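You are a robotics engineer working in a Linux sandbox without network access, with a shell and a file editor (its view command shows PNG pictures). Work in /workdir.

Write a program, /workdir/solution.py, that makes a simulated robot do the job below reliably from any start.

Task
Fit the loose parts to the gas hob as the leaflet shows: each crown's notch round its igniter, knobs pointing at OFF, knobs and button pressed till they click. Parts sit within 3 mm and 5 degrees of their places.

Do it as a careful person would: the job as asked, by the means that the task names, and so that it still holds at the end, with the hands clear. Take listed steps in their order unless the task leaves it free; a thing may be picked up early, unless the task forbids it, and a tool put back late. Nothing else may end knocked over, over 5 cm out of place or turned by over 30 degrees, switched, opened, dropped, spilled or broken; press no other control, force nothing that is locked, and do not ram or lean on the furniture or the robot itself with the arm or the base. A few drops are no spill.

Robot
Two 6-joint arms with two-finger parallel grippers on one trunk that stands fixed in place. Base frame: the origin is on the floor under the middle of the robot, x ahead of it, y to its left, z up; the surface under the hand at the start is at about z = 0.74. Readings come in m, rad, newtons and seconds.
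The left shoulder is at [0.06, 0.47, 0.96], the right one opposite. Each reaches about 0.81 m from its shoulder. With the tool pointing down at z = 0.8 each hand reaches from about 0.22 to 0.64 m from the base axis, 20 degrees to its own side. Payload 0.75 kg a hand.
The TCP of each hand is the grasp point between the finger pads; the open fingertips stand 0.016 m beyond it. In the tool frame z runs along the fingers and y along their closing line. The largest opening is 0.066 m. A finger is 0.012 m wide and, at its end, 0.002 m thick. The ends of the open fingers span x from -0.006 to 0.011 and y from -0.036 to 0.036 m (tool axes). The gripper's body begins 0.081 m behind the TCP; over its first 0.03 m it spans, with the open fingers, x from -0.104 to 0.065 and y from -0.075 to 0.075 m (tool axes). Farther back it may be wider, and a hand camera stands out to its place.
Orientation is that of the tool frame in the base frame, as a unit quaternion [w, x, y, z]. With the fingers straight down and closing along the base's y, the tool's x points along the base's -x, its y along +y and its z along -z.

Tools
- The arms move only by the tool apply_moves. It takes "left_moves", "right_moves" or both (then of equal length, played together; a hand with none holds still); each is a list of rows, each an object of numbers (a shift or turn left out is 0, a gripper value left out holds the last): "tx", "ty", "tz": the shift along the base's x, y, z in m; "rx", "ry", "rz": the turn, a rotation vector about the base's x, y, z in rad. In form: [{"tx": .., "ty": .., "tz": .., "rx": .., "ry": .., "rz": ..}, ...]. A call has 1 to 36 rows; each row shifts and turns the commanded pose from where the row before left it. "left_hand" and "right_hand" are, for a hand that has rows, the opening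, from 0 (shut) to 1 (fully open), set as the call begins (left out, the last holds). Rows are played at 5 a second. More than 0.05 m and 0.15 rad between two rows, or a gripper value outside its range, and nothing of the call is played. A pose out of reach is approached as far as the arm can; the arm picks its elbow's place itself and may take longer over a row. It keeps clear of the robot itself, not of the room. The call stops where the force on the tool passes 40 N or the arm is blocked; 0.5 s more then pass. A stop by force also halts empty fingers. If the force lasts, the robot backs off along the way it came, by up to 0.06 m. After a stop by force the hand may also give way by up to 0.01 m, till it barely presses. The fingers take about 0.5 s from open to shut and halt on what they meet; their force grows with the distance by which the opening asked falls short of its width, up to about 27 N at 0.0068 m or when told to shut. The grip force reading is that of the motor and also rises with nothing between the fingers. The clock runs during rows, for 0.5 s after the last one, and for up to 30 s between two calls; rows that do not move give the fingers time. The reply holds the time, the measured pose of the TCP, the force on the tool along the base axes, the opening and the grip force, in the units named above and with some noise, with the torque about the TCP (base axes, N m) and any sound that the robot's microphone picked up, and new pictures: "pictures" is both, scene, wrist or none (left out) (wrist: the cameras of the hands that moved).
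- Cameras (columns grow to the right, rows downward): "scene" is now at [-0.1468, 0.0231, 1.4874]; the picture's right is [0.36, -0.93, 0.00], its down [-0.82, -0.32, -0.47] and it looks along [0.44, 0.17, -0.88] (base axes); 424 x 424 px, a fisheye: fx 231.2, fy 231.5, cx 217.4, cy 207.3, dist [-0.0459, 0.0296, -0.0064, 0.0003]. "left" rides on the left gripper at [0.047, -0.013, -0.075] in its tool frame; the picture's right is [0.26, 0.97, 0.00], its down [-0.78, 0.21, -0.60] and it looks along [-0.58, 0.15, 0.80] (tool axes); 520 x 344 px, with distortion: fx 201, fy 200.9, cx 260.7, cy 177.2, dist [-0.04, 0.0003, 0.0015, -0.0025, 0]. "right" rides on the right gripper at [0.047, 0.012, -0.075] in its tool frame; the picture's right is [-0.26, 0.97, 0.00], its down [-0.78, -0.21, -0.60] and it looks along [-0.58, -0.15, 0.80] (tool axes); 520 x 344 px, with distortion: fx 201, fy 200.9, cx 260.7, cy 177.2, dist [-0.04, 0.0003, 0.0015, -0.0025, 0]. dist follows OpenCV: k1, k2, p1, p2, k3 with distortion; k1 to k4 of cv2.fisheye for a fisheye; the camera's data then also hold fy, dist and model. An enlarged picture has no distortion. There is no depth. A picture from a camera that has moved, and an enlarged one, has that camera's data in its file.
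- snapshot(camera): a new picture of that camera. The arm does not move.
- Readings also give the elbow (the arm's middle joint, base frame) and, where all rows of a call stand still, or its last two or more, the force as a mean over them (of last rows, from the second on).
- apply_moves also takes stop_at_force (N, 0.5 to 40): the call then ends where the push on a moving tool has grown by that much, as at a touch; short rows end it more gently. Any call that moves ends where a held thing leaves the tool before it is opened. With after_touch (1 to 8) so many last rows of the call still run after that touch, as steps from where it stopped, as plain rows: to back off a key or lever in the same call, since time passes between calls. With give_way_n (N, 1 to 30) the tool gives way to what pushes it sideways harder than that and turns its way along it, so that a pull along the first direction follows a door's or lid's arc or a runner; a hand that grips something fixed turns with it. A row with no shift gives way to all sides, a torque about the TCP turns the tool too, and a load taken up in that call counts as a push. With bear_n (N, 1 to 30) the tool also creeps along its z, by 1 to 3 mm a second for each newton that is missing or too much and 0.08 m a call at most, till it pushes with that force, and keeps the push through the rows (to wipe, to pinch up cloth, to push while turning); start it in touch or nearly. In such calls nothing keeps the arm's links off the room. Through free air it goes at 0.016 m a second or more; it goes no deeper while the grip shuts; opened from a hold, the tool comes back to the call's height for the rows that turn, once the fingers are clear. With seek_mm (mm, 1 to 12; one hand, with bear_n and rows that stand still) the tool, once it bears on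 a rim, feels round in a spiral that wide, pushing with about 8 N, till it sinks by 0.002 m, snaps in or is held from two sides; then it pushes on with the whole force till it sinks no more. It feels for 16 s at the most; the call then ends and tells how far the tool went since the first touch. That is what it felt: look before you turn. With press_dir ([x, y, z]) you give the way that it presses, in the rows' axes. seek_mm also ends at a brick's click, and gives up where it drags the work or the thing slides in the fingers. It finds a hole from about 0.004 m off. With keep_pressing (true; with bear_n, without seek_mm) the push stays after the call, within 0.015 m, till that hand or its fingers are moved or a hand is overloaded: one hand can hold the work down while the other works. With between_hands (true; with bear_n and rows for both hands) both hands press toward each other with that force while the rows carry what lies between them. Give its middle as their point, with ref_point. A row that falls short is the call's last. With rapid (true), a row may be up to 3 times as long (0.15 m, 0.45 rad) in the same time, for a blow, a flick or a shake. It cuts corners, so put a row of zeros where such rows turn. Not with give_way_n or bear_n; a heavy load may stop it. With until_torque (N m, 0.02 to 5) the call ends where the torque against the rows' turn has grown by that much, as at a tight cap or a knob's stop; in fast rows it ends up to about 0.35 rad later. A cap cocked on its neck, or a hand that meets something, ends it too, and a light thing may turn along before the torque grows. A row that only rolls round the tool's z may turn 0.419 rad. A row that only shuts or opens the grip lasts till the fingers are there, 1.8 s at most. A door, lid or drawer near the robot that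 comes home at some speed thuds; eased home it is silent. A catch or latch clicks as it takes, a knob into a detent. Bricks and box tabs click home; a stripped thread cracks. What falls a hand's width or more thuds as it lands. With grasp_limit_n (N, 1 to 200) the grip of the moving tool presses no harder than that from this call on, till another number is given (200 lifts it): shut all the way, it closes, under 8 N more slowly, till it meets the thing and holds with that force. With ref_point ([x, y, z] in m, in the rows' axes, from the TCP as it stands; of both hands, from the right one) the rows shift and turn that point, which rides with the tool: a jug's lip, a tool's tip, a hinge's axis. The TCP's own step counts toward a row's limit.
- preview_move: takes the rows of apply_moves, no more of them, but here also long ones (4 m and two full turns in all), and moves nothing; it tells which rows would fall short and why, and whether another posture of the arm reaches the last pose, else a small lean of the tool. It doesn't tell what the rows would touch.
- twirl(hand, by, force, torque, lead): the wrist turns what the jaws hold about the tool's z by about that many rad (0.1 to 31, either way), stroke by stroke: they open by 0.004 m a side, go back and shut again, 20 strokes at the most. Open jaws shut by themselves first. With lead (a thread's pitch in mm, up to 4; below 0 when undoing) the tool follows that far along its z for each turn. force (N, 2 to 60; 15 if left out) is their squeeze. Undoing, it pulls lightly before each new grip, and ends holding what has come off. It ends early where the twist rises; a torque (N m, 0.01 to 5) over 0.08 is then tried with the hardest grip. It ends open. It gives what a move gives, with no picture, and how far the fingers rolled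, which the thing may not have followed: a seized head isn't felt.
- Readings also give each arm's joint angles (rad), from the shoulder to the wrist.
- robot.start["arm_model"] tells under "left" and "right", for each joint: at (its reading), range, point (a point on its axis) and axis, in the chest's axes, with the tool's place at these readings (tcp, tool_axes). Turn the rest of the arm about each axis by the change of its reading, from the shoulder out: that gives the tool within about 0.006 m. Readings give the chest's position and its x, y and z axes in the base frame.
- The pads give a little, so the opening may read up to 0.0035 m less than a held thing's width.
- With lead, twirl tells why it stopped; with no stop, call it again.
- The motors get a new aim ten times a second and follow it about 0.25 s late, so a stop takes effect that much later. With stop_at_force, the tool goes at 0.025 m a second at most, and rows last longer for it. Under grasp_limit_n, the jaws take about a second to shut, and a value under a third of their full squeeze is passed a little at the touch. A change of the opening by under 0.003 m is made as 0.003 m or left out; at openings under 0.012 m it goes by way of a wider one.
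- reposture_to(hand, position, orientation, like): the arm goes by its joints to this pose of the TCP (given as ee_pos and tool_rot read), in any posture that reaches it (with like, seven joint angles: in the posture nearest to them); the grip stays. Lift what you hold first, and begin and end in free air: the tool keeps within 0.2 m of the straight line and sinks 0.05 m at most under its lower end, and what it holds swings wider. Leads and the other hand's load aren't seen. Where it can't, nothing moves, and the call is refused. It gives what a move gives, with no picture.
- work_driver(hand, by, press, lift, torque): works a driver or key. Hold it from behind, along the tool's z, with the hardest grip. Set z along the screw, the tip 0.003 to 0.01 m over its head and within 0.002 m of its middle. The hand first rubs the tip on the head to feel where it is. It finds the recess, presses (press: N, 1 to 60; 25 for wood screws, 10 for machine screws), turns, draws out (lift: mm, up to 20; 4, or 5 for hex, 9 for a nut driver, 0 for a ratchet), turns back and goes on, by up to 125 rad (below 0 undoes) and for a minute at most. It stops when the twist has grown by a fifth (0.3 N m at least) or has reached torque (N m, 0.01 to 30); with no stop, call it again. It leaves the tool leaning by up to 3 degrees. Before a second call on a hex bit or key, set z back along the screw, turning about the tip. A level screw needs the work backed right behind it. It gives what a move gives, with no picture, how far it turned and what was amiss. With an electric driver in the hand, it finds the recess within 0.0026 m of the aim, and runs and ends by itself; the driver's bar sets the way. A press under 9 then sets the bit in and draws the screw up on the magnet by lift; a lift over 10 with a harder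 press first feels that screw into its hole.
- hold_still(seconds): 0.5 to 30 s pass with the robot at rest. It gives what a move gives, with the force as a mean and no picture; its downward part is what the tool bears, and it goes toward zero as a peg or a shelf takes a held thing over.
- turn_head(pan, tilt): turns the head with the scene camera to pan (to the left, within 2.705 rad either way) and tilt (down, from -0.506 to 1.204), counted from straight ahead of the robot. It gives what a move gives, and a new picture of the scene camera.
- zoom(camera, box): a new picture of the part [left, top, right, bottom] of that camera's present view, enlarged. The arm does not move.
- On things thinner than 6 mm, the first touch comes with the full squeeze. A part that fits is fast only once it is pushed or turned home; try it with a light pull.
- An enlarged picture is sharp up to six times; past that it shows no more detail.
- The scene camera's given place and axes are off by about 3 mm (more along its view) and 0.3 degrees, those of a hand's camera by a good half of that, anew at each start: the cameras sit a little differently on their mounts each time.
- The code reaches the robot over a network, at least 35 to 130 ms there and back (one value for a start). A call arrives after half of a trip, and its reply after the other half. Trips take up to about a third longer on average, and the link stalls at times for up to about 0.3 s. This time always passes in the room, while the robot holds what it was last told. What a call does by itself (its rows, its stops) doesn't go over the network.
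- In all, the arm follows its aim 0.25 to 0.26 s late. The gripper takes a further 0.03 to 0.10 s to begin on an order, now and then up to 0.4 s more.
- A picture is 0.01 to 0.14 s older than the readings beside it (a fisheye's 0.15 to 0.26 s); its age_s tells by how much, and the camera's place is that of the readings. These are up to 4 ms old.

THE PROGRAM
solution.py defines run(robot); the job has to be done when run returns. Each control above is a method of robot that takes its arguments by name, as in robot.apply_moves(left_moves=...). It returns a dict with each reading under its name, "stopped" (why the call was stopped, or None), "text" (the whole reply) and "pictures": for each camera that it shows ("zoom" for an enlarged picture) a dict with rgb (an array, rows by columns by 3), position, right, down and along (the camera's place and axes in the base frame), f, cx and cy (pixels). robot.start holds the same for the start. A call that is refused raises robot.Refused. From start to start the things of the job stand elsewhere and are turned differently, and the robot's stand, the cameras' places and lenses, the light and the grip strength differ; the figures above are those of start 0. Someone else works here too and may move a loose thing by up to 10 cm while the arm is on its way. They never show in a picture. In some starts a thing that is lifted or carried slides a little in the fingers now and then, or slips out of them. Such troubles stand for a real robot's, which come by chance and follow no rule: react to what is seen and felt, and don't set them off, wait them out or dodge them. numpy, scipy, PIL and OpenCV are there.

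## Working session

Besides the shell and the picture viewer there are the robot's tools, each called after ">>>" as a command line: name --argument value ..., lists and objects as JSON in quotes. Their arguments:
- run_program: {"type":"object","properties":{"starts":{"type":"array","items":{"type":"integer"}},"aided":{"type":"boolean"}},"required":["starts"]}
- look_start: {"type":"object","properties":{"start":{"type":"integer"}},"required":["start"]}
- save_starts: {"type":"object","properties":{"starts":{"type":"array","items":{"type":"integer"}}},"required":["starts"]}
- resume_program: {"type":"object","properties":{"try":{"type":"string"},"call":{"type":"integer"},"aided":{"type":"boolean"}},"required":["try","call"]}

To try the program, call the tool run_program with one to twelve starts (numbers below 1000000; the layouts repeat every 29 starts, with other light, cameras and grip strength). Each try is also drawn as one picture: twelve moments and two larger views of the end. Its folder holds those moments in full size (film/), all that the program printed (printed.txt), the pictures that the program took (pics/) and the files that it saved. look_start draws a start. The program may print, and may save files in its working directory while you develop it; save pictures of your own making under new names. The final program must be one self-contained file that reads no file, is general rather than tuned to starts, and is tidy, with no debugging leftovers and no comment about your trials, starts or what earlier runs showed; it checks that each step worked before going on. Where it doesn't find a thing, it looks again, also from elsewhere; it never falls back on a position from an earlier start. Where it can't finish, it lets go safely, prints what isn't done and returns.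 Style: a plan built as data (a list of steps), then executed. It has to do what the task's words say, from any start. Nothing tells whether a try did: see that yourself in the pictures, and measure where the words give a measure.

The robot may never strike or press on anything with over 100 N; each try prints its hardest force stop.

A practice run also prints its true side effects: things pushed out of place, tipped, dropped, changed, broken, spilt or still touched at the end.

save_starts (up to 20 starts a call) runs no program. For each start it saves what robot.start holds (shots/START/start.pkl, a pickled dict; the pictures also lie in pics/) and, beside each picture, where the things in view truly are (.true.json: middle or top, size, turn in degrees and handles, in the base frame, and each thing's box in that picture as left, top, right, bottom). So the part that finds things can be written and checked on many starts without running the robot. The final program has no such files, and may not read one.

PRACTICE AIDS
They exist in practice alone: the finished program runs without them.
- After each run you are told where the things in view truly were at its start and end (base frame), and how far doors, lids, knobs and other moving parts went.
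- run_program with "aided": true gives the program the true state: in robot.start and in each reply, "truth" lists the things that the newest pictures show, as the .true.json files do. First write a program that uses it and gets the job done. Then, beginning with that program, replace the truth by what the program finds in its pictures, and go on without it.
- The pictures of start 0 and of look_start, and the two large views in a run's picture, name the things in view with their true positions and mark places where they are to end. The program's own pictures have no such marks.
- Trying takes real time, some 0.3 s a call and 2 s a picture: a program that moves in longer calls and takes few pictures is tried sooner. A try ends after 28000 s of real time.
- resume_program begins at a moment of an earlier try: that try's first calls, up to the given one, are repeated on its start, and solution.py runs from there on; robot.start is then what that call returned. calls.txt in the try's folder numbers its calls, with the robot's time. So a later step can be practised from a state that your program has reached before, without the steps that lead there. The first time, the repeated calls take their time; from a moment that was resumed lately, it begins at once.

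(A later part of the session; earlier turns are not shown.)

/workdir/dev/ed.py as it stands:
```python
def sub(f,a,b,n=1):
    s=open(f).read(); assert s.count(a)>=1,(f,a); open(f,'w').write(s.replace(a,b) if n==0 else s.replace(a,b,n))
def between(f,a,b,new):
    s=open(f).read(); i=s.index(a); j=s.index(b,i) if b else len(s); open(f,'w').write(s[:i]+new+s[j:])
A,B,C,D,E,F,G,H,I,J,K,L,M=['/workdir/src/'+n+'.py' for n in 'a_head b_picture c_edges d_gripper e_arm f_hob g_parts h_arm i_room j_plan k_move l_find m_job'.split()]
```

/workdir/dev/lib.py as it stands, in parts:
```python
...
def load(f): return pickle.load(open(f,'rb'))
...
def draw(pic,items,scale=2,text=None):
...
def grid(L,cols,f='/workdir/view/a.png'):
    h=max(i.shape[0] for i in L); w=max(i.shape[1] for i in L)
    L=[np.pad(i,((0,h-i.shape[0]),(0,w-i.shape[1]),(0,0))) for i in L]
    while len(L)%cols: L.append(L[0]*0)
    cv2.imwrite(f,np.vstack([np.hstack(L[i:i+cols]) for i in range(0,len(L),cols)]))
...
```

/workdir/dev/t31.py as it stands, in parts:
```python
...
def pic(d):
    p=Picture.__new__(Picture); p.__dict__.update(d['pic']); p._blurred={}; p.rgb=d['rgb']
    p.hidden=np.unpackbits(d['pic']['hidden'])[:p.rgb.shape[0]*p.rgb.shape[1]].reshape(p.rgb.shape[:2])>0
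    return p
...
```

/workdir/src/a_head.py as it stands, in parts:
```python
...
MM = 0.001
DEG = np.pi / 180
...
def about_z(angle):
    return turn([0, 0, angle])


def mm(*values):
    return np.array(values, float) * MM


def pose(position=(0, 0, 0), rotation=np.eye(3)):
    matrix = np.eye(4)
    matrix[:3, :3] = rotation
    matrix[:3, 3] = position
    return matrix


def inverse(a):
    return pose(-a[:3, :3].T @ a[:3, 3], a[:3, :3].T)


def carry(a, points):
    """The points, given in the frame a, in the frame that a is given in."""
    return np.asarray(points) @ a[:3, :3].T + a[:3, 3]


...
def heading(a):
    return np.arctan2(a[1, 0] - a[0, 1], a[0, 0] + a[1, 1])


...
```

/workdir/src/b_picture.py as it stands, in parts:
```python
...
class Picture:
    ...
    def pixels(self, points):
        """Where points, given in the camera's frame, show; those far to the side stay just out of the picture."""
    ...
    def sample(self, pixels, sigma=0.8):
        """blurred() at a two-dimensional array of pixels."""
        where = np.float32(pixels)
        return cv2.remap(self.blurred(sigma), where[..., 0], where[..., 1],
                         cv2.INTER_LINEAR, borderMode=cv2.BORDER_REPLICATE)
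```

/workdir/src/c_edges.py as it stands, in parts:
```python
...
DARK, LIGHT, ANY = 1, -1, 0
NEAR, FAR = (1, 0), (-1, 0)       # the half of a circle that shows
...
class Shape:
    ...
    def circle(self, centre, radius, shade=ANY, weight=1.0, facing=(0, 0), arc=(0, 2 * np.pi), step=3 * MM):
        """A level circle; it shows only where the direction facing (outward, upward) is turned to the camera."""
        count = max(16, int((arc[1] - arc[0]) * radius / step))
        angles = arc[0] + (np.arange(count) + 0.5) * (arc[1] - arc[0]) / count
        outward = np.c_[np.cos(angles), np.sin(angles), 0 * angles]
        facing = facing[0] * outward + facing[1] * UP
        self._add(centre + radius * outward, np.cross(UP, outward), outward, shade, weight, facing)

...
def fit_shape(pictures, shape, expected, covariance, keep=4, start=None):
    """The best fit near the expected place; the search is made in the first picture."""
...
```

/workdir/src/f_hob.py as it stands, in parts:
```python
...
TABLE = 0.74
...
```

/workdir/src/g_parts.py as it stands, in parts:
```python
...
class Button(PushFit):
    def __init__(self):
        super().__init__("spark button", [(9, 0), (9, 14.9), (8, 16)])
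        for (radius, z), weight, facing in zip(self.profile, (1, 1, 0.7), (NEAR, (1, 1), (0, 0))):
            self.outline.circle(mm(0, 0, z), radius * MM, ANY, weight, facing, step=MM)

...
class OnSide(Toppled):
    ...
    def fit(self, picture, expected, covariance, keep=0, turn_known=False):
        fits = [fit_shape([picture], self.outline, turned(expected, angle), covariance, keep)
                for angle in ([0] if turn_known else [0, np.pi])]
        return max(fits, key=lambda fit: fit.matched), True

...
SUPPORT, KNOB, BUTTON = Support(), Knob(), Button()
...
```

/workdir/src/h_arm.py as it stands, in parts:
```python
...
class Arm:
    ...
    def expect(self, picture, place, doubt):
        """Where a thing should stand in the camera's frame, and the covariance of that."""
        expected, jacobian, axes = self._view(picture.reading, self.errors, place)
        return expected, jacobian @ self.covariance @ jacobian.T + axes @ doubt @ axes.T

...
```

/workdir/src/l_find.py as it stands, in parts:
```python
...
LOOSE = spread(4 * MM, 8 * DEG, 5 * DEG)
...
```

View /workdir/view/a.png

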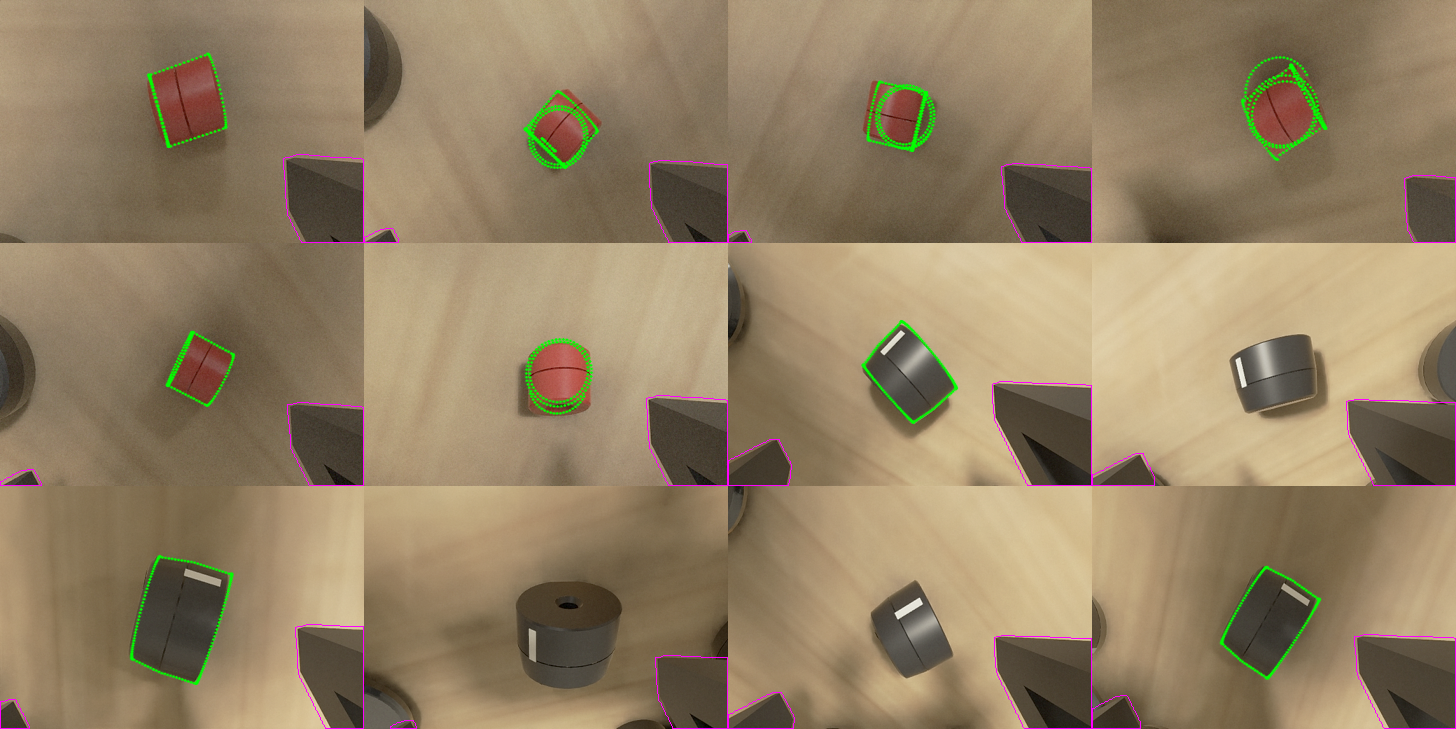

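```bash
cd /workdir && cat > /tmp/e3.py <<'E'
exec(open('/workdir/dev/ed.py').read())
sub(G, "[(9, 0), (9, 14.9), (8, 16)])", "[(9, 0), (9, 9.3), (9, 14.9), (8, 16)])")
sub(G, "zip(self.profile, (1, 1, 0.7), (NEAR, (1, 1), (0, 0))):\n            self.outline.circle(mm(0, 0, z), radius * MM, ANY, weight, facing, step=MM)",
       "[((9, 0), 1, NEAR), ((9, 14.9), 1, (1, 1)), ((8, 16), 0.7, (0, 0))]:\n            self.outline.circle(mm(0, 0, z), radius * MM, ANY, weight, facing, step=MM)")
sub(G, "for angle in ([0] if turn_known else [0, np.pi])]", "for angle in np.arange(1 if turn_known else 4) * np.pi / 2]")
E
python3 /tmp/e3.py; cat > dev/t32.py <<'E'
exec(open('/workdir/dev/t31.py').read().split('L=[]')[0])
L=[]
for run,tag,kind,name in [('019_start23','close0',BUTTON,'spark button cap'),('019_start25','close3',KNOB,'hob knob')]:
  st=kind.toppled[1]
  for f in sorted(glob.glob(f'runs/{run}/top_{tag}_*.pkl')):
    d=load(f); p=pic(d); t=[t for t in d['truth'] if t['name']==name and 45<t['tilt']<130][0]
    P=np.array(t['centre'])+(d['hob'][:3,3]-d['thob'])*[1,1,0]; P[2]=TABLE
    h0=20 if kind is BUTTON else -17
    fits=[fit_shape([p],st.outline,*p.expect(pose(P,about_z((h0+a)*DEG)),LOOSE),8) for a in (0,90,180,270)]
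    fit=max(fits[::2],key=lambda f:f.matched); W=p.camera@fit.place
    xs=np.arange(-8,8,.1)*MM*(1 if kind is BUTTON else 1.3); r=kind.radius
    eye=inverse(fit.place)[:3,3]; a0=np.arctan2(eye[1],eye[2]-r)
    pts=np.array([[[x,r*np.sin(a),r+r*np.cos(a)] for a in a0+np.linspace(-.6,.6,15)] for x in xs])
    prof=p.sample(p.pixels(carry(fit.place,pts)))[...,0].mean(1); prof=prof-ndimage.gaussian_filter1d(prof,8)
    print(f[-14:],[round(x.matched,2) for x in fits],'head %.0f'%(heading(W)/DEG),'pitch %.1f'%(np.arcsin(W[2,0])/DEG),'z %.1f'%((W[2,3]-TABLE)*1e3),'seam z %.1f depth %.2f'%((xs[np.argmin(prof[15:-15])+15]+kind.height/2)*1e3,prof[15:-15].min()))
    L.append(draw(p,[(st.outline,fit.place,(0,255,0))],.7))
grid(L,4)
E
python3 dev/t32.py
```

```text
_close0_62.pkl [np.float64(0.58), np.float64(0.45), np.float64(0.43), np.float64(0.62)] head 19 pitch -1.3 z 0.1 seam z 14.2 depth -0.06
_close0_64.pkl [np.float64(0.61), np.float64(0.68), np.float64(0.54), np.float64(0.75)] head 18 pitch -1.0 z -2.2 seam z 13.8 depth -0.03
_close0_66.pkl [np.float64(0.6), np.float64(0.53), np.float64(0.53), np.float64(0.62)] head 19 pitch -1.5 z 0.7 seam z 14.3 depth -0.04
_close0_68.pkl [np.float64(0.34), np.float64(0.57), np.float64(0.37), np.float64(0.66)] head -160 pitch -2.0 z -1.2 seam z 3.1 depth -0.02
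_close0_70.pkl [np.float64(0.37), np.float64(0.49), np.float64(0.37), np.float64(0.59)] head -162 pitch 0.8 z 0.5 seam z 5.3 depth -0.04
_close0_72.pkl [np.float64(0.42), np.float64(0.64), np.float64(0.45), np.float64(0.63)] head -161 pitch -2.9 z -0.5 seam z 1.5 depth -0.03
close3_196.pkl [np.float64(0.76), np.float64(0.29), np.float64(0.54), np.float64(0.32)] head -15 pitch 2.7 z 1.2 seam z 13.0 depth -0.23
close3_198.pkl [np.float64(0.7), np.float64(0.32), np.float64(0.52), np.float64(0.36)] head -15 pitch 1.1 z 0.5 seam z 12.1 depth -0.24
close3_200.pkl [np.float64(0.81), np.float64(0.33), np.float64(0.57), np.float64(0.2)] head -15 pitch 2.8 z 0.3 seam z 13.0 depth -0.13
close3_202.pkl [np.float64(0.68), np.float64(0.3), np.float64(0.47), np.float64(0.27)] head -15 pitch 2.1 z -1.5 seam z 12.9 depth -0.22
close3_204.pkl [np.float64(0.78), np.float64(0.28), np.float64(0.52), np.float64(0.33)] head -15 pitch 3.5 z 3.7 seam z 12.8 depth -0.13
close3_206.pkl [np.float64(0.84), np.float64(0.3), np.float64(0.6), np.float64(0.21)] head -15 pitch 2.7 z 0.2 seam z 13.0 depth -0.13
```

View /workdir/view/a.png

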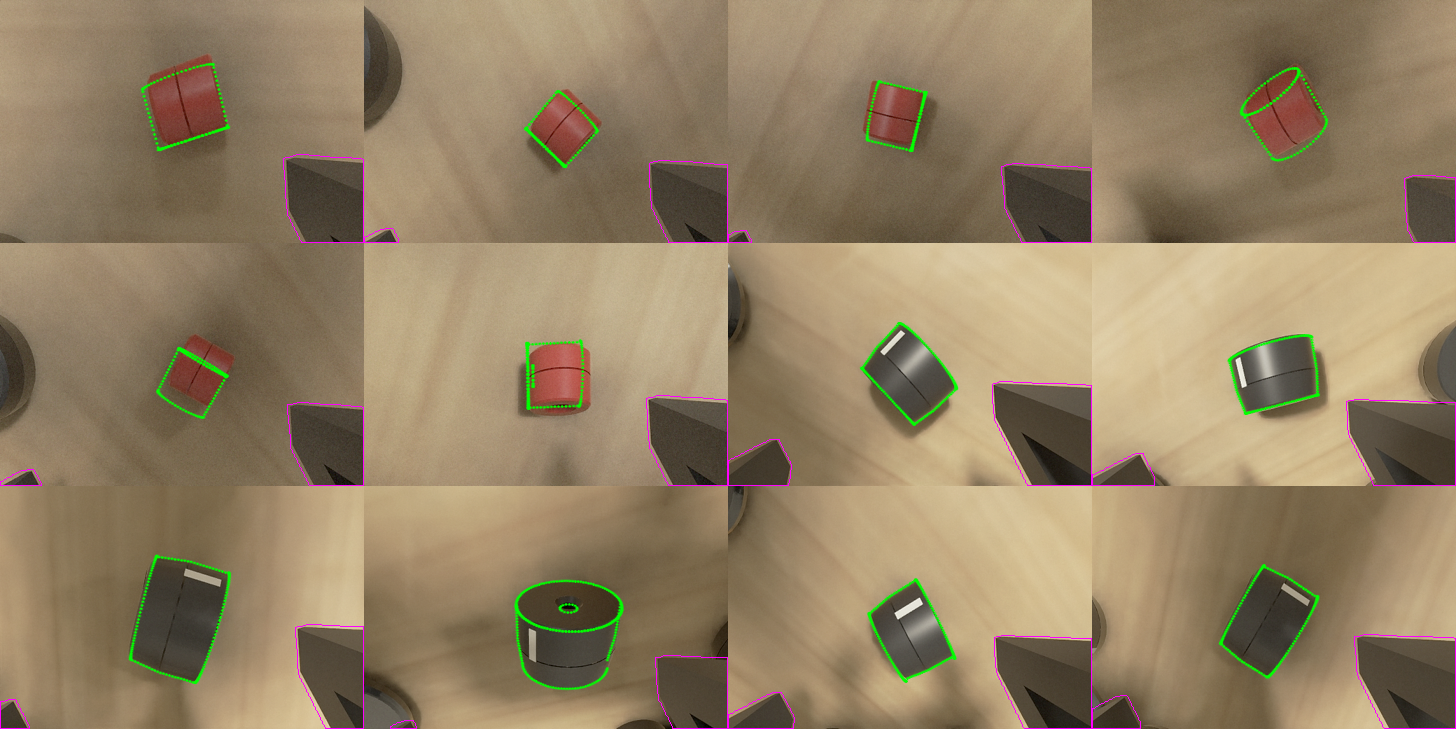

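```bash
cd /workdir && ls && wc -l src/* src_bak3/* && ls dev runs | head -120
```

```text
dev
pics
runs
shots
solution.py
src
src_bak1
src_bak2
src_bak3
start0
tools
view
   130 src/a_head.py
    77 src/b_picture.py
   233 src/c_edges.py
    61 src/d_gripper.py
    54 src/e_arm.py
    67 src/f_hob.py
   338 src/g_parts.py
   282 src/h_arm.py
   220 src/i_room.py
    50 src/j_plan.py
    74 src/k_move.py
   222 src/l_find.py
   311 src/m_job.py
   130 src_bak3/a_head.py
    77 src_bak3/b_picture.py
   233 src_bak3/c_edges.py
    61 src_bak3/d_gripper.py
    54 src_bak3/e_arm.py
    67 src_bak3/f_hob.py
   242 src_bak3/g_parts.py
   272 src_bak3/h_arm.py
   200 src_bak3/i_room.py
    50 src_bak3/j_plan.py
    57 src_bak3/k_move.py
   218 src_bak3/l_find.py
   302 src_bak3/m_job.py
  4082 total
dev:
base0.py
bundle.py
chk.py
e1.py
e2.py
e3.py
e4.py
e5.py
e6.py
e7.py
e8.py
ed.py
errdata.pkl
held.py
hist.py
hist2.py
hobfit.pkl
hook.py
ins.py
jumps.py
kin0.py
kn.py
lg.sh
lib.py
mk.sh
rec.py
sum.py
t1.py
t10.py
t11.py
t12.py
t13.py
t14.py
t15.py
t16.py
t17.py
t18.py
t19.py
t2.py
t20.py
t21.py
t22.py
t23.py
t24.py
t25.py
t26.py
t27.py
t28.py
t3.py
t30.py
t31.py
t32.py
t4.py
t5.py
t6.py
t7.py
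t8.py
t9.py
v0.py
vf.py
x1.py
x_topple.py

runs:
002_start1
004_start0
005_start0
006_start0
007_start0
007_start13
007_start2
007_start6
007_start7
008_start0
009_start0
009_start4
009_start9
010_start0
010_start7
011_start0
012_start17
012_start2
012_start6
013_start6
014_start0
015_start13
015_start2
015_start9
016_start11
016_start13
016_start2
016_start4
016_start6
016_start7
017_start1
017_start10
017_start3
017_start4
017_start5
017_start6
017_start7
017_start8
018_start12
018_start14
018_start15
018_start16
018_start18
018_start19
018_start20
018_start21
019_start22
019_start23
019_start24
019_start25
```

```bash
cd /workdir && cat src/g_parts.py
```

```text
# -------------------------------------------------------------- the parts
# A part's frame lies in the middle of its foot; x points to its notch, its pointer or one of its bars.

TRACKED = 0.42            # how well a picture has to match a part that is expected there


class Kind:
    """What is known of a kind of part. Lengths are given in mm."""

    period = 0.0          # the turn after which it looks the same; 0 for a round part
    clear_mark = 0.4      # how clearly its mark has to show to be trusted
    least_mark = 1.0      # and how much of it
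    clicks = False
    headings = [0.0]      # the turns in which it is searched for

    def __init__(self, name, radius, height, level, width, hold):
        self.name = name
        self.proper, self.toppled = self, []      # the same part as it should stand, and as it shouldn't
        self.radius, self.height, self.level, self.width, self.hold = mm(radius, height, level, width, hold)
        self.approach, self.release = np.minimum(self.width + mm(20, 12), WIDEST)
        # The outline is the same all round. The mark tells the turn; gaps are edges that the mark leaves out.
        self.outline, self.mark, self.gaps, self.trim = Shape(), Shape(), Shape(), Shape()
        self.plan = self.outline
        self.blocks = [drum(radius, 0, height)]
        self.posts = [np.r_[0, 0, self.radius, self.height]]

    @cached_property
    def shape(self):
        shape = Shape()
        for edges in (self.outline, self.mark, self.trim):
            shape.include(edges, np.eye(4))
        return shape

    @cached_property
    def grasps(self):
        """Tool poses in the part's frame, by their turn about the part and by their tilt."""
        tools = [pose(hold - rotation @ PAD, rotation) for hold, rotation in self.holds()]
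        return np.array([[pose(rotation=about_z(yaw)) @ tool for tool in tools] for yaw in self.turns()])

    def holds(self):
        return [(self.hold * UP, tool_rotation(0, tilt)) for tilt in TILTS]

    def turns(self):
        return np.arange(24) * 15 * DEG

    def colour(self, picture, place, radius):
        """The colour on a circle at the height of the part's top."""
        pixels = picture.pixels(carry(place, drum(radius / MM, self.height / MM, self.height / MM)))
        seen = picture.sample(pixels[None])[0][picture.shows(pixels)]
        return np.median(seen, axis=0) if len(seen) else np.full(3, np.nan)

    def stands_out(self, picture, place):
        """The colour of the part's top less that of what lies round it."""
        return self.colour(picture, place, 0.6 * self.radius) - self.colour(picture, place, 1.2 * self.radius + 4 * MM)

    def shows_bore(self, picture, place):
        return (self.colour(picture, place, MM) - self.colour(picture, place, 6.5 * MM))[0] < -0.2

    def fit(self, picture, expected, covariance, keep=0, turn_known=False):
        """The part's fit, and whether it bears out the turn; if it doesn't, the part keeps the expected one."""
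        fit = fit_shape([picture], self.shape if turn_known else self.outline, expected, covariance, keep)
        if not self.period:
            return fit, True
        place, mark = self.turn_by_mark(picture, fit.place)
        if mark < self.clear_mark:
            return fit, False
        expected = turned(expected, heading(inverse(expected) @ place))
        fits = [refine([picture], self.shape, turned(place, angle), expected, covariance, (5, 3, 2, 1.5))
                for angle in (0, -2.5 * DEG, 2.5 * DEG)]
        return max(fits, key=lambda fit: fit.count), True

    def turn_by_mark(self, picture, place):
        """The part at this place in the camera's frame, turned to where its mark shows best; and how clearly."""
        eye = inverse(place)[:3, 3]
        marks = np.vstack([self.mark.rows, self.gaps.rows])
        weights = np.r_[self.mark.rows[:, 13], -self.gaps.rows[:, 13]]
        yaws = np.arange(-self.period / 2, self.period / 2, 1.5 * DEG)
        turns = turn(yaws[:, None] * UP).transpose(0, 2, 1)
        points, outward, facing = (marks[:, k:k + 3] @ turns for k in (0, 6, 9))
        inner, outer = (picture.pixels(carry(place, points + step * outward)) for step in mm(-1.3, 1.3))
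        seen = (picture.shows(inner) & picture.shows(outer) & (np.sum(facing * (eye - points), axis=-1) >= 0)
                & ~self.outline.hides(points.reshape(-1, 3), eye, 1.0 * MM).reshape(points.shape[:2]))
        clear = np.tanh(contrast(picture.sample(outer) - picture.sample(inner), marks[:, 12]) / 0.2)
        marking = 1.0 * (weights > 0)
        scores = (clear * seen) @ weights / np.maximum(seen @ marking, self.least_mark * marking.sum())
        best = np.argmax(ndimage.uniform_filter1d(scores, 3, mode="wrap"))
        return turned(place, yaws[best]), scores[best]

    def is_there(self, picture, fit):
        """Whether a fit shows such a part where one is expected."""
        return fit.matched > TRACKED

    def looks_right(self, picture, fit, marked):
        """Whether a fit at a place where nothing was known shows such a part."""
        return fit.matched > 0.5 and marked


class Crown(Kind):
    period = 2 * np.pi
    NOTCH = 11.1 * DEG

    def __init__(self, size, body):
        super().__init__(f"{size} crown", body + 7.5, 23, 22.5, 2 * body, 21.5)
        for radius, z, weight, facing in [(body - 1, 23, 1, (0, 0)), (body - 0.3, 22.4, 0.5, (1, 0.3)),
                                          (body - 11.1, 23, 1, (0, 0)), (body - 12.3, 21.7, 0.5, (-1, 0.3)),
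                                          (body + 7.5, 9.1, 1, (0, 0)), (body + 7.5, 7.1, 0.3, (1, -0.3))]:
            self.outline.circle(mm(0, 0, z), radius * MM, ANY, weight, facing, step=2 * MM)
        self.outline.ring(mm(0, 0, 7), *mm(15, body - 0.5, body - 12.5))
        self.gaps.circle(mm(0, 0, 9.1), self.radius, ANY, 0.3, arc=(-0.7 * self.NOTCH, 0.7 * self.NOTCH))
        port, wall = Shape(), (1, 0, -0.3)
        for side, z in ((1, 21.9), (-1, 17.1)):
            axes = about_z(side * self.NOTCH)
            self.mark.line(axes @ mm(body + 1, 0, 11.5), axes @ mm(body + 6.5, 0, 9.4), -side * axes[:, 1], step=0.7 * MM)
            port.line(mm(body, 0.9 * side, 17.6), mm(body, 0.9 * side, 21.4), [0, side, 0], DARK, 0.5, wall)
            port.line(mm(body, -0.6, z), mm(body, 0.6, z), side * UP, DARK, 0.2, wall)
        for angle in np.arange(24) * 15 * DEG:
            self.trim.include(port, pose(rotation=about_z(angle)))
        self.blocks = [drum(body + 7.5, 7, 9), drum(body, 7, 23), drum(body - 9, 0, 7)]
        self.posts = [mm(0, 0, body + 7.5, 10), mm(0, 0, body, 23)]

    def looks_right(self, picture, fit, marked):
        return fit.matched > 0.55


class Cap(Kind):
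    def __init__(self, size, radius):
        super().__init__(f"{size} cap", radius, 12, 10, 2 * radius, 10.5)
        self.outline.circle(mm(0, 0, 12), self.radius - 3 * MM, ANY, 0.6, step=2 * MM)
        self.outline.circle(mm(0, 0, 10), self.radius, facing=(1, 1.2), step=2 * MM)
        self.outline.circle(mm(0, 0, 6), self.radius, ANY, 0.5, NEAR, step=2 * MM)
        self.blocks = [drum(radius, 6, 12), drum(radius - 15, 0, 6)]

    def looks_right(self, picture, fit, marked):
        brighter, warmer, _ = self.stands_out(picture, fit.place)
        return fit.matched > 0.5 and (brighter < -0.3 or (brighter < 0 and warmer < -0.1))


class Support(Kind):
    period = np.pi / 2
    least_mark = 0.25

    def __init__(self):
        super().__init__("pan support", 74.5, 46, 13, 6, 43.5)
        for radius, shade, top, bottom in ((71.5, DARK, FAR, NEAR), (65.7, LIGHT, NEAR, FAR)):
            self.outline.circle(mm(0, 0, 16.1), radius * MM, shade, facing=top)
            self.outline.circle(mm(0, 0, 9.4), radius * MM, shade, facing=bottom)
        bar = Shape()
        for start, end, outward in [((24, 2.7), (68, 2.7), (0, 1, 0)), ((24, -2.7), (68, -2.7), (0, -1, 0)),
                                    ((22, -1.5), (22, 1.5), (-1, 0, 0))]:
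            bar.line(mm(*start, 45.5), mm(*end, 45.5), outward, DARK, facing=-np.array(outward), step=2 * MM)
            bar.line(mm(*start, 37.3), mm(*end, 37.3), outward, DARK, facing=outward, step=2 * MM)
        self.blocks, self.posts = [], []
        for angle in self.turns():
            place = pose(rotation=about_z(angle))
            self.mark.include(bar, place)
            self.blocks += [carry(place, box((22, 74), (-3, 3), (37, 46))), carry(place, box((63, 74), (-4, 4), (0, 46)))]
            self.posts += [np.r_[about_z(angle)[:2, 0] * r, mm(4, 46)] for r in mm(*range(25, 75, 5))]
        for angle in np.arange(16) * np.pi / 8:
            self.blocks.append(box((64.5, 71.5), (-14, 14), (9, 16)) @ about_z(angle).T)
        self.posts += [np.r_[about_z(angle)[:2, 0] * 68.5 * MM, mm(4, 16)] for angle in np.arange(72) * 5 * DEG]

    def holds(self):
        return [([along, 0, self.hold], tool_rotation(yaw, tilt))
                for along in mm(30, 54) for yaw in (0, np.pi) for tilt in TILTS]

    def turns(self):
        return np.arange(4) * np.pi / 2


class PushFit(Kind):
    """A small part with a bore in its foot. Its profile gives radius and height, from the foot to the top."""

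    clicks = True

    def __init__(self, name, profile):
        (radius, _), *_, (_, level), (_, height) = profile
        super().__init__(name, radius, height, level, 2 * radius, 12)
        self.profile = profile
        self.blocks = [np.vstack([drum(radius, z, z) for radius, z in profile])]
        on_side = OnSide(self)
        self.toppled = [OnHead(self, on_side), on_side]

    def is_there(self, picture, fit):
        return fit.matched > TRACKED and not self.shows_bore(picture, fit.place)


class Knob(PushFit):
    period = 2 * np.pi
    clear_mark = 0.7

    def __init__(self):
        super().__init__("knob", [(18, 0), (18, 12.6), (16.5, 22.9), (15, 24)])
        for (radius, z), weight, facing in zip(self.profile, (0.7, 0.4, 1, 0.7), (NEAR, (1, 0.15), (1, 1), (0, 0))):
            self.outline.circle(mm(0, 0, z), radius * MM, ANY, weight, facing, step=1.5 * MM)
        for side in (1, -1):
            self.mark.line(mm(4.5, side * 1.63, 24.5), mm(13.5, side * 1.63, 24.5), [0, side, 0], LIGHT, step=0.7 * MM)
        self.mark.line(mm(2.9, -1, 24.5), mm(2.9, 1, 24.5), [-1, 0, 0], LIGHT)

    @staticmethod
    def has_colour(difference):
        return difference[0] < -0.15 or difference[1] < -0.15


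class Button(PushFit):
    def __init__(self):
        super().__init__("spark button", [(9, 0), (9, 9.3), (9, 14.9), (8, 16)])
        for (radius, z), weight, facing in [((9, 0), 1, NEAR), ((9, 14.9), 1, (1, 1)), ((8, 16), 0.7, (0, 0))]:
            self.outline.circle(mm(0, 0, z), radius * MM, ANY, weight, facing, step=MM)

    @staticmethod
    def has_colour(difference):
        return difference[2] > 0.12

    def is_there(self, picture, fit):
        return super().is_there(picture, fit) and self.stands_out(picture, fit.place)[2] > 0.035

    def looks_right(self, picture, fit, marked):
        return fit.matched > 0.3 and self.has_colour(self.stands_out(picture, fit.place))


class Toppled(Kind):
    """A push fit that has fallen over about y. Tipped back as far as a hand can, it drops into its next stance."""

    def __init__(self, proper, next_stance, fall, radius, height, level, hold):
        super().__init__(f"toppled {proper.name}", radius, height, level, proper.width / MM, hold)
        self.proper, self.next_stance = proper, next_stance
        lie = self.resting(fall)
        self.tipped = self.resting(fall - np.ptp(TILTS)) @ inverse(lie)
        self.blocks = [carry(lie, block) for block in proper.blocks]
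        edges = Shape()
        for (radius, z), end in ((proper.profile[0], -1), (proper.profile[-2], 1)):
            for facing in (NEAR, (0, end)):
                edges.circle(mm(0, 0, z), radius * MM, ANY, 0.5, facing, step=MM)
        edges.circle(mm(0, 0, 1.5), 3 * MM, DARK, facing=(0, -1))
        self.outline.include(edges, lie)

    def resting(self, fall):
        """The place of the proper part with its middle over the origin, fallen by this much and touching the floor."""
        place = pose(rotation=about_y(fall)) @ pose(-self.proper.height / 2 * UP)
        return shifted(place, -carry(place, self.proper.blocks[0])[:, 2].min() * UP)

    def looks_right(self, picture, fit, marked):
        return self.is_there(picture, fit)


class OnHead(Toppled):
    def __init__(self, proper, next_stance):
        radius, height = proper.radius / MM, proper.height / MM
        super().__init__(proper, next_stance, np.pi, radius, height, height, height - 5)

    def is_there(self, picture, fit):
        return (fit.matched > TRACKED and self.shows_bore(picture, fit.place)
                and self.proper.has_colour(self.stands_out(picture, fit.place)))


class OnSide(Toppled):
    period = 2 * np.pi
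    headings = np.arange(18) * 10 * DEG

    def __init__(self, proper):
        radius, half = proper.radius / MM, proper.height / MM / 2
        super().__init__(proper, proper, np.pi / 2, np.hypot(radius, half), 2 * radius, radius, radius + 2)
        self.plan = Shape()
        for side in (1, -1):
            corners = [mm(z - half, side * across, radius) for across, z in proper.profile[:-1]]
            for start, end in zip(corners, corners[1:]):
                self.plan.line(start, end, [0, side, 0], step=MM)
        self.outline.include(self.plan, np.eye(4))
        for side in (1, -1):
            self.plan.line(mm(side * half, 2 - radius, radius), mm(side * half, radius - 2, radius), [side, 0, 0], step=MM)

    def holds(self):
        hold = [11 * MM - self.proper.height / 2, 0, self.hold]
        return [(hold, tool_rotation(yaw, tilt)) for yaw in (0, np.pi) for tilt in TILTS]

    def turns(self):
        return np.zeros(1)

    def fit(self, picture, expected, covariance, keep=0, turn_known=False):
        fits = [fit_shape([picture], self.outline, turned(expected, angle), covariance, keep)
                for angle in np.arange(1 if turn_known else 4) * np.pi / 2]
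        return max(fits, key=lambda fit: fit.matched), True

    def is_there(self, picture, fit):
        middle = fit.place @ pose(-self.level * UP)
        difference = self.colour(picture, middle, 0.4 * self.level) - self.colour(picture, middle, 1.2 * self.radius)
        return fit.matched > TRACKED and self.proper.has_colour(difference)


CROWNS = {"small": Crown("small", 22), "medium": Crown("medium", 29)}
CAPS = {"small": Cap("small", 24), "medium": Cap("medium", 31)}
SUPPORT, KNOB, BUTTON = Support(), Knob(), Button()
CAP_RISE = 15 * MM        # from a crown's foot to that of its cap


@dataclass(eq=False)
class Part:
    kind: Kind
    place: np.ndarray
    turn_known: bool
    step: object = None       # the step that it is meant for

    @property
    def top(self):
        return carry(self.place, self.kind.height * UP)

    @property
    def surroundings(self):
        return carry(self.place, drum(self.kind.radius / MM + 12, 0, self.kind.height / MM))


def fit_under_cap(picture, kind, seat, cap_kind, cap):
    """The fit of a crown of which only the flange shows; its seat and its cap are given in the camera's frame."""
    picture.cover(cap_kind.blocks, cap)
    expected = pose(cap[:3, 3] - CAP_RISE * seat[:3, 2], seat[:3, :3])
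    axes = both_axes(seat[:3, :3])
    covariance = axes @ spread(1.1 * MM, 0.5 * DEG, 8 * DEG, 1.5 * MM) @ axes.T
    place = fit_shape([picture], kind.outline, expected, covariance, 8).place
    place = turned(place, -heading(inverse(expected) @ place))
    fits = [refine([picture], kind.shape, turned(place, angle), expected, covariance, (4, 3, 2, 1.5))
            for angle in np.arange(-7.5, 8, 1.5) * DEG]
    return max(fits, key=lambda fit: fit.count)


def spot(picture, kind, centre, reach, doubt, keep=0):
    """What looks like a part of this kind round centre, at its level: (how well it matches, the part)."""
    sightings = []
    cell = max(1.2 * MM, kind.radius / 35)
    for score, place in search(picture, kind.plan, kind.level, centre, reach, kind.headings, cell)[:8]:
        expected, covariance = picture.expect(place, doubt)
        whole = len(kind.outline.seen_from(inverse(expected)[:3, 3]))
        if score > 0.3 and len(visible_edges(picture, kind.outline, expected)) > 0.6 * whole:
            fit, marked = kind.fit(picture, expected, covariance, keep)
            if kind.looks_right(picture, fit, marked):
                sightings.append((fit.matched, Part(kind, picture.camera @ fit.place, not kind.period)))
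    return sightings
```

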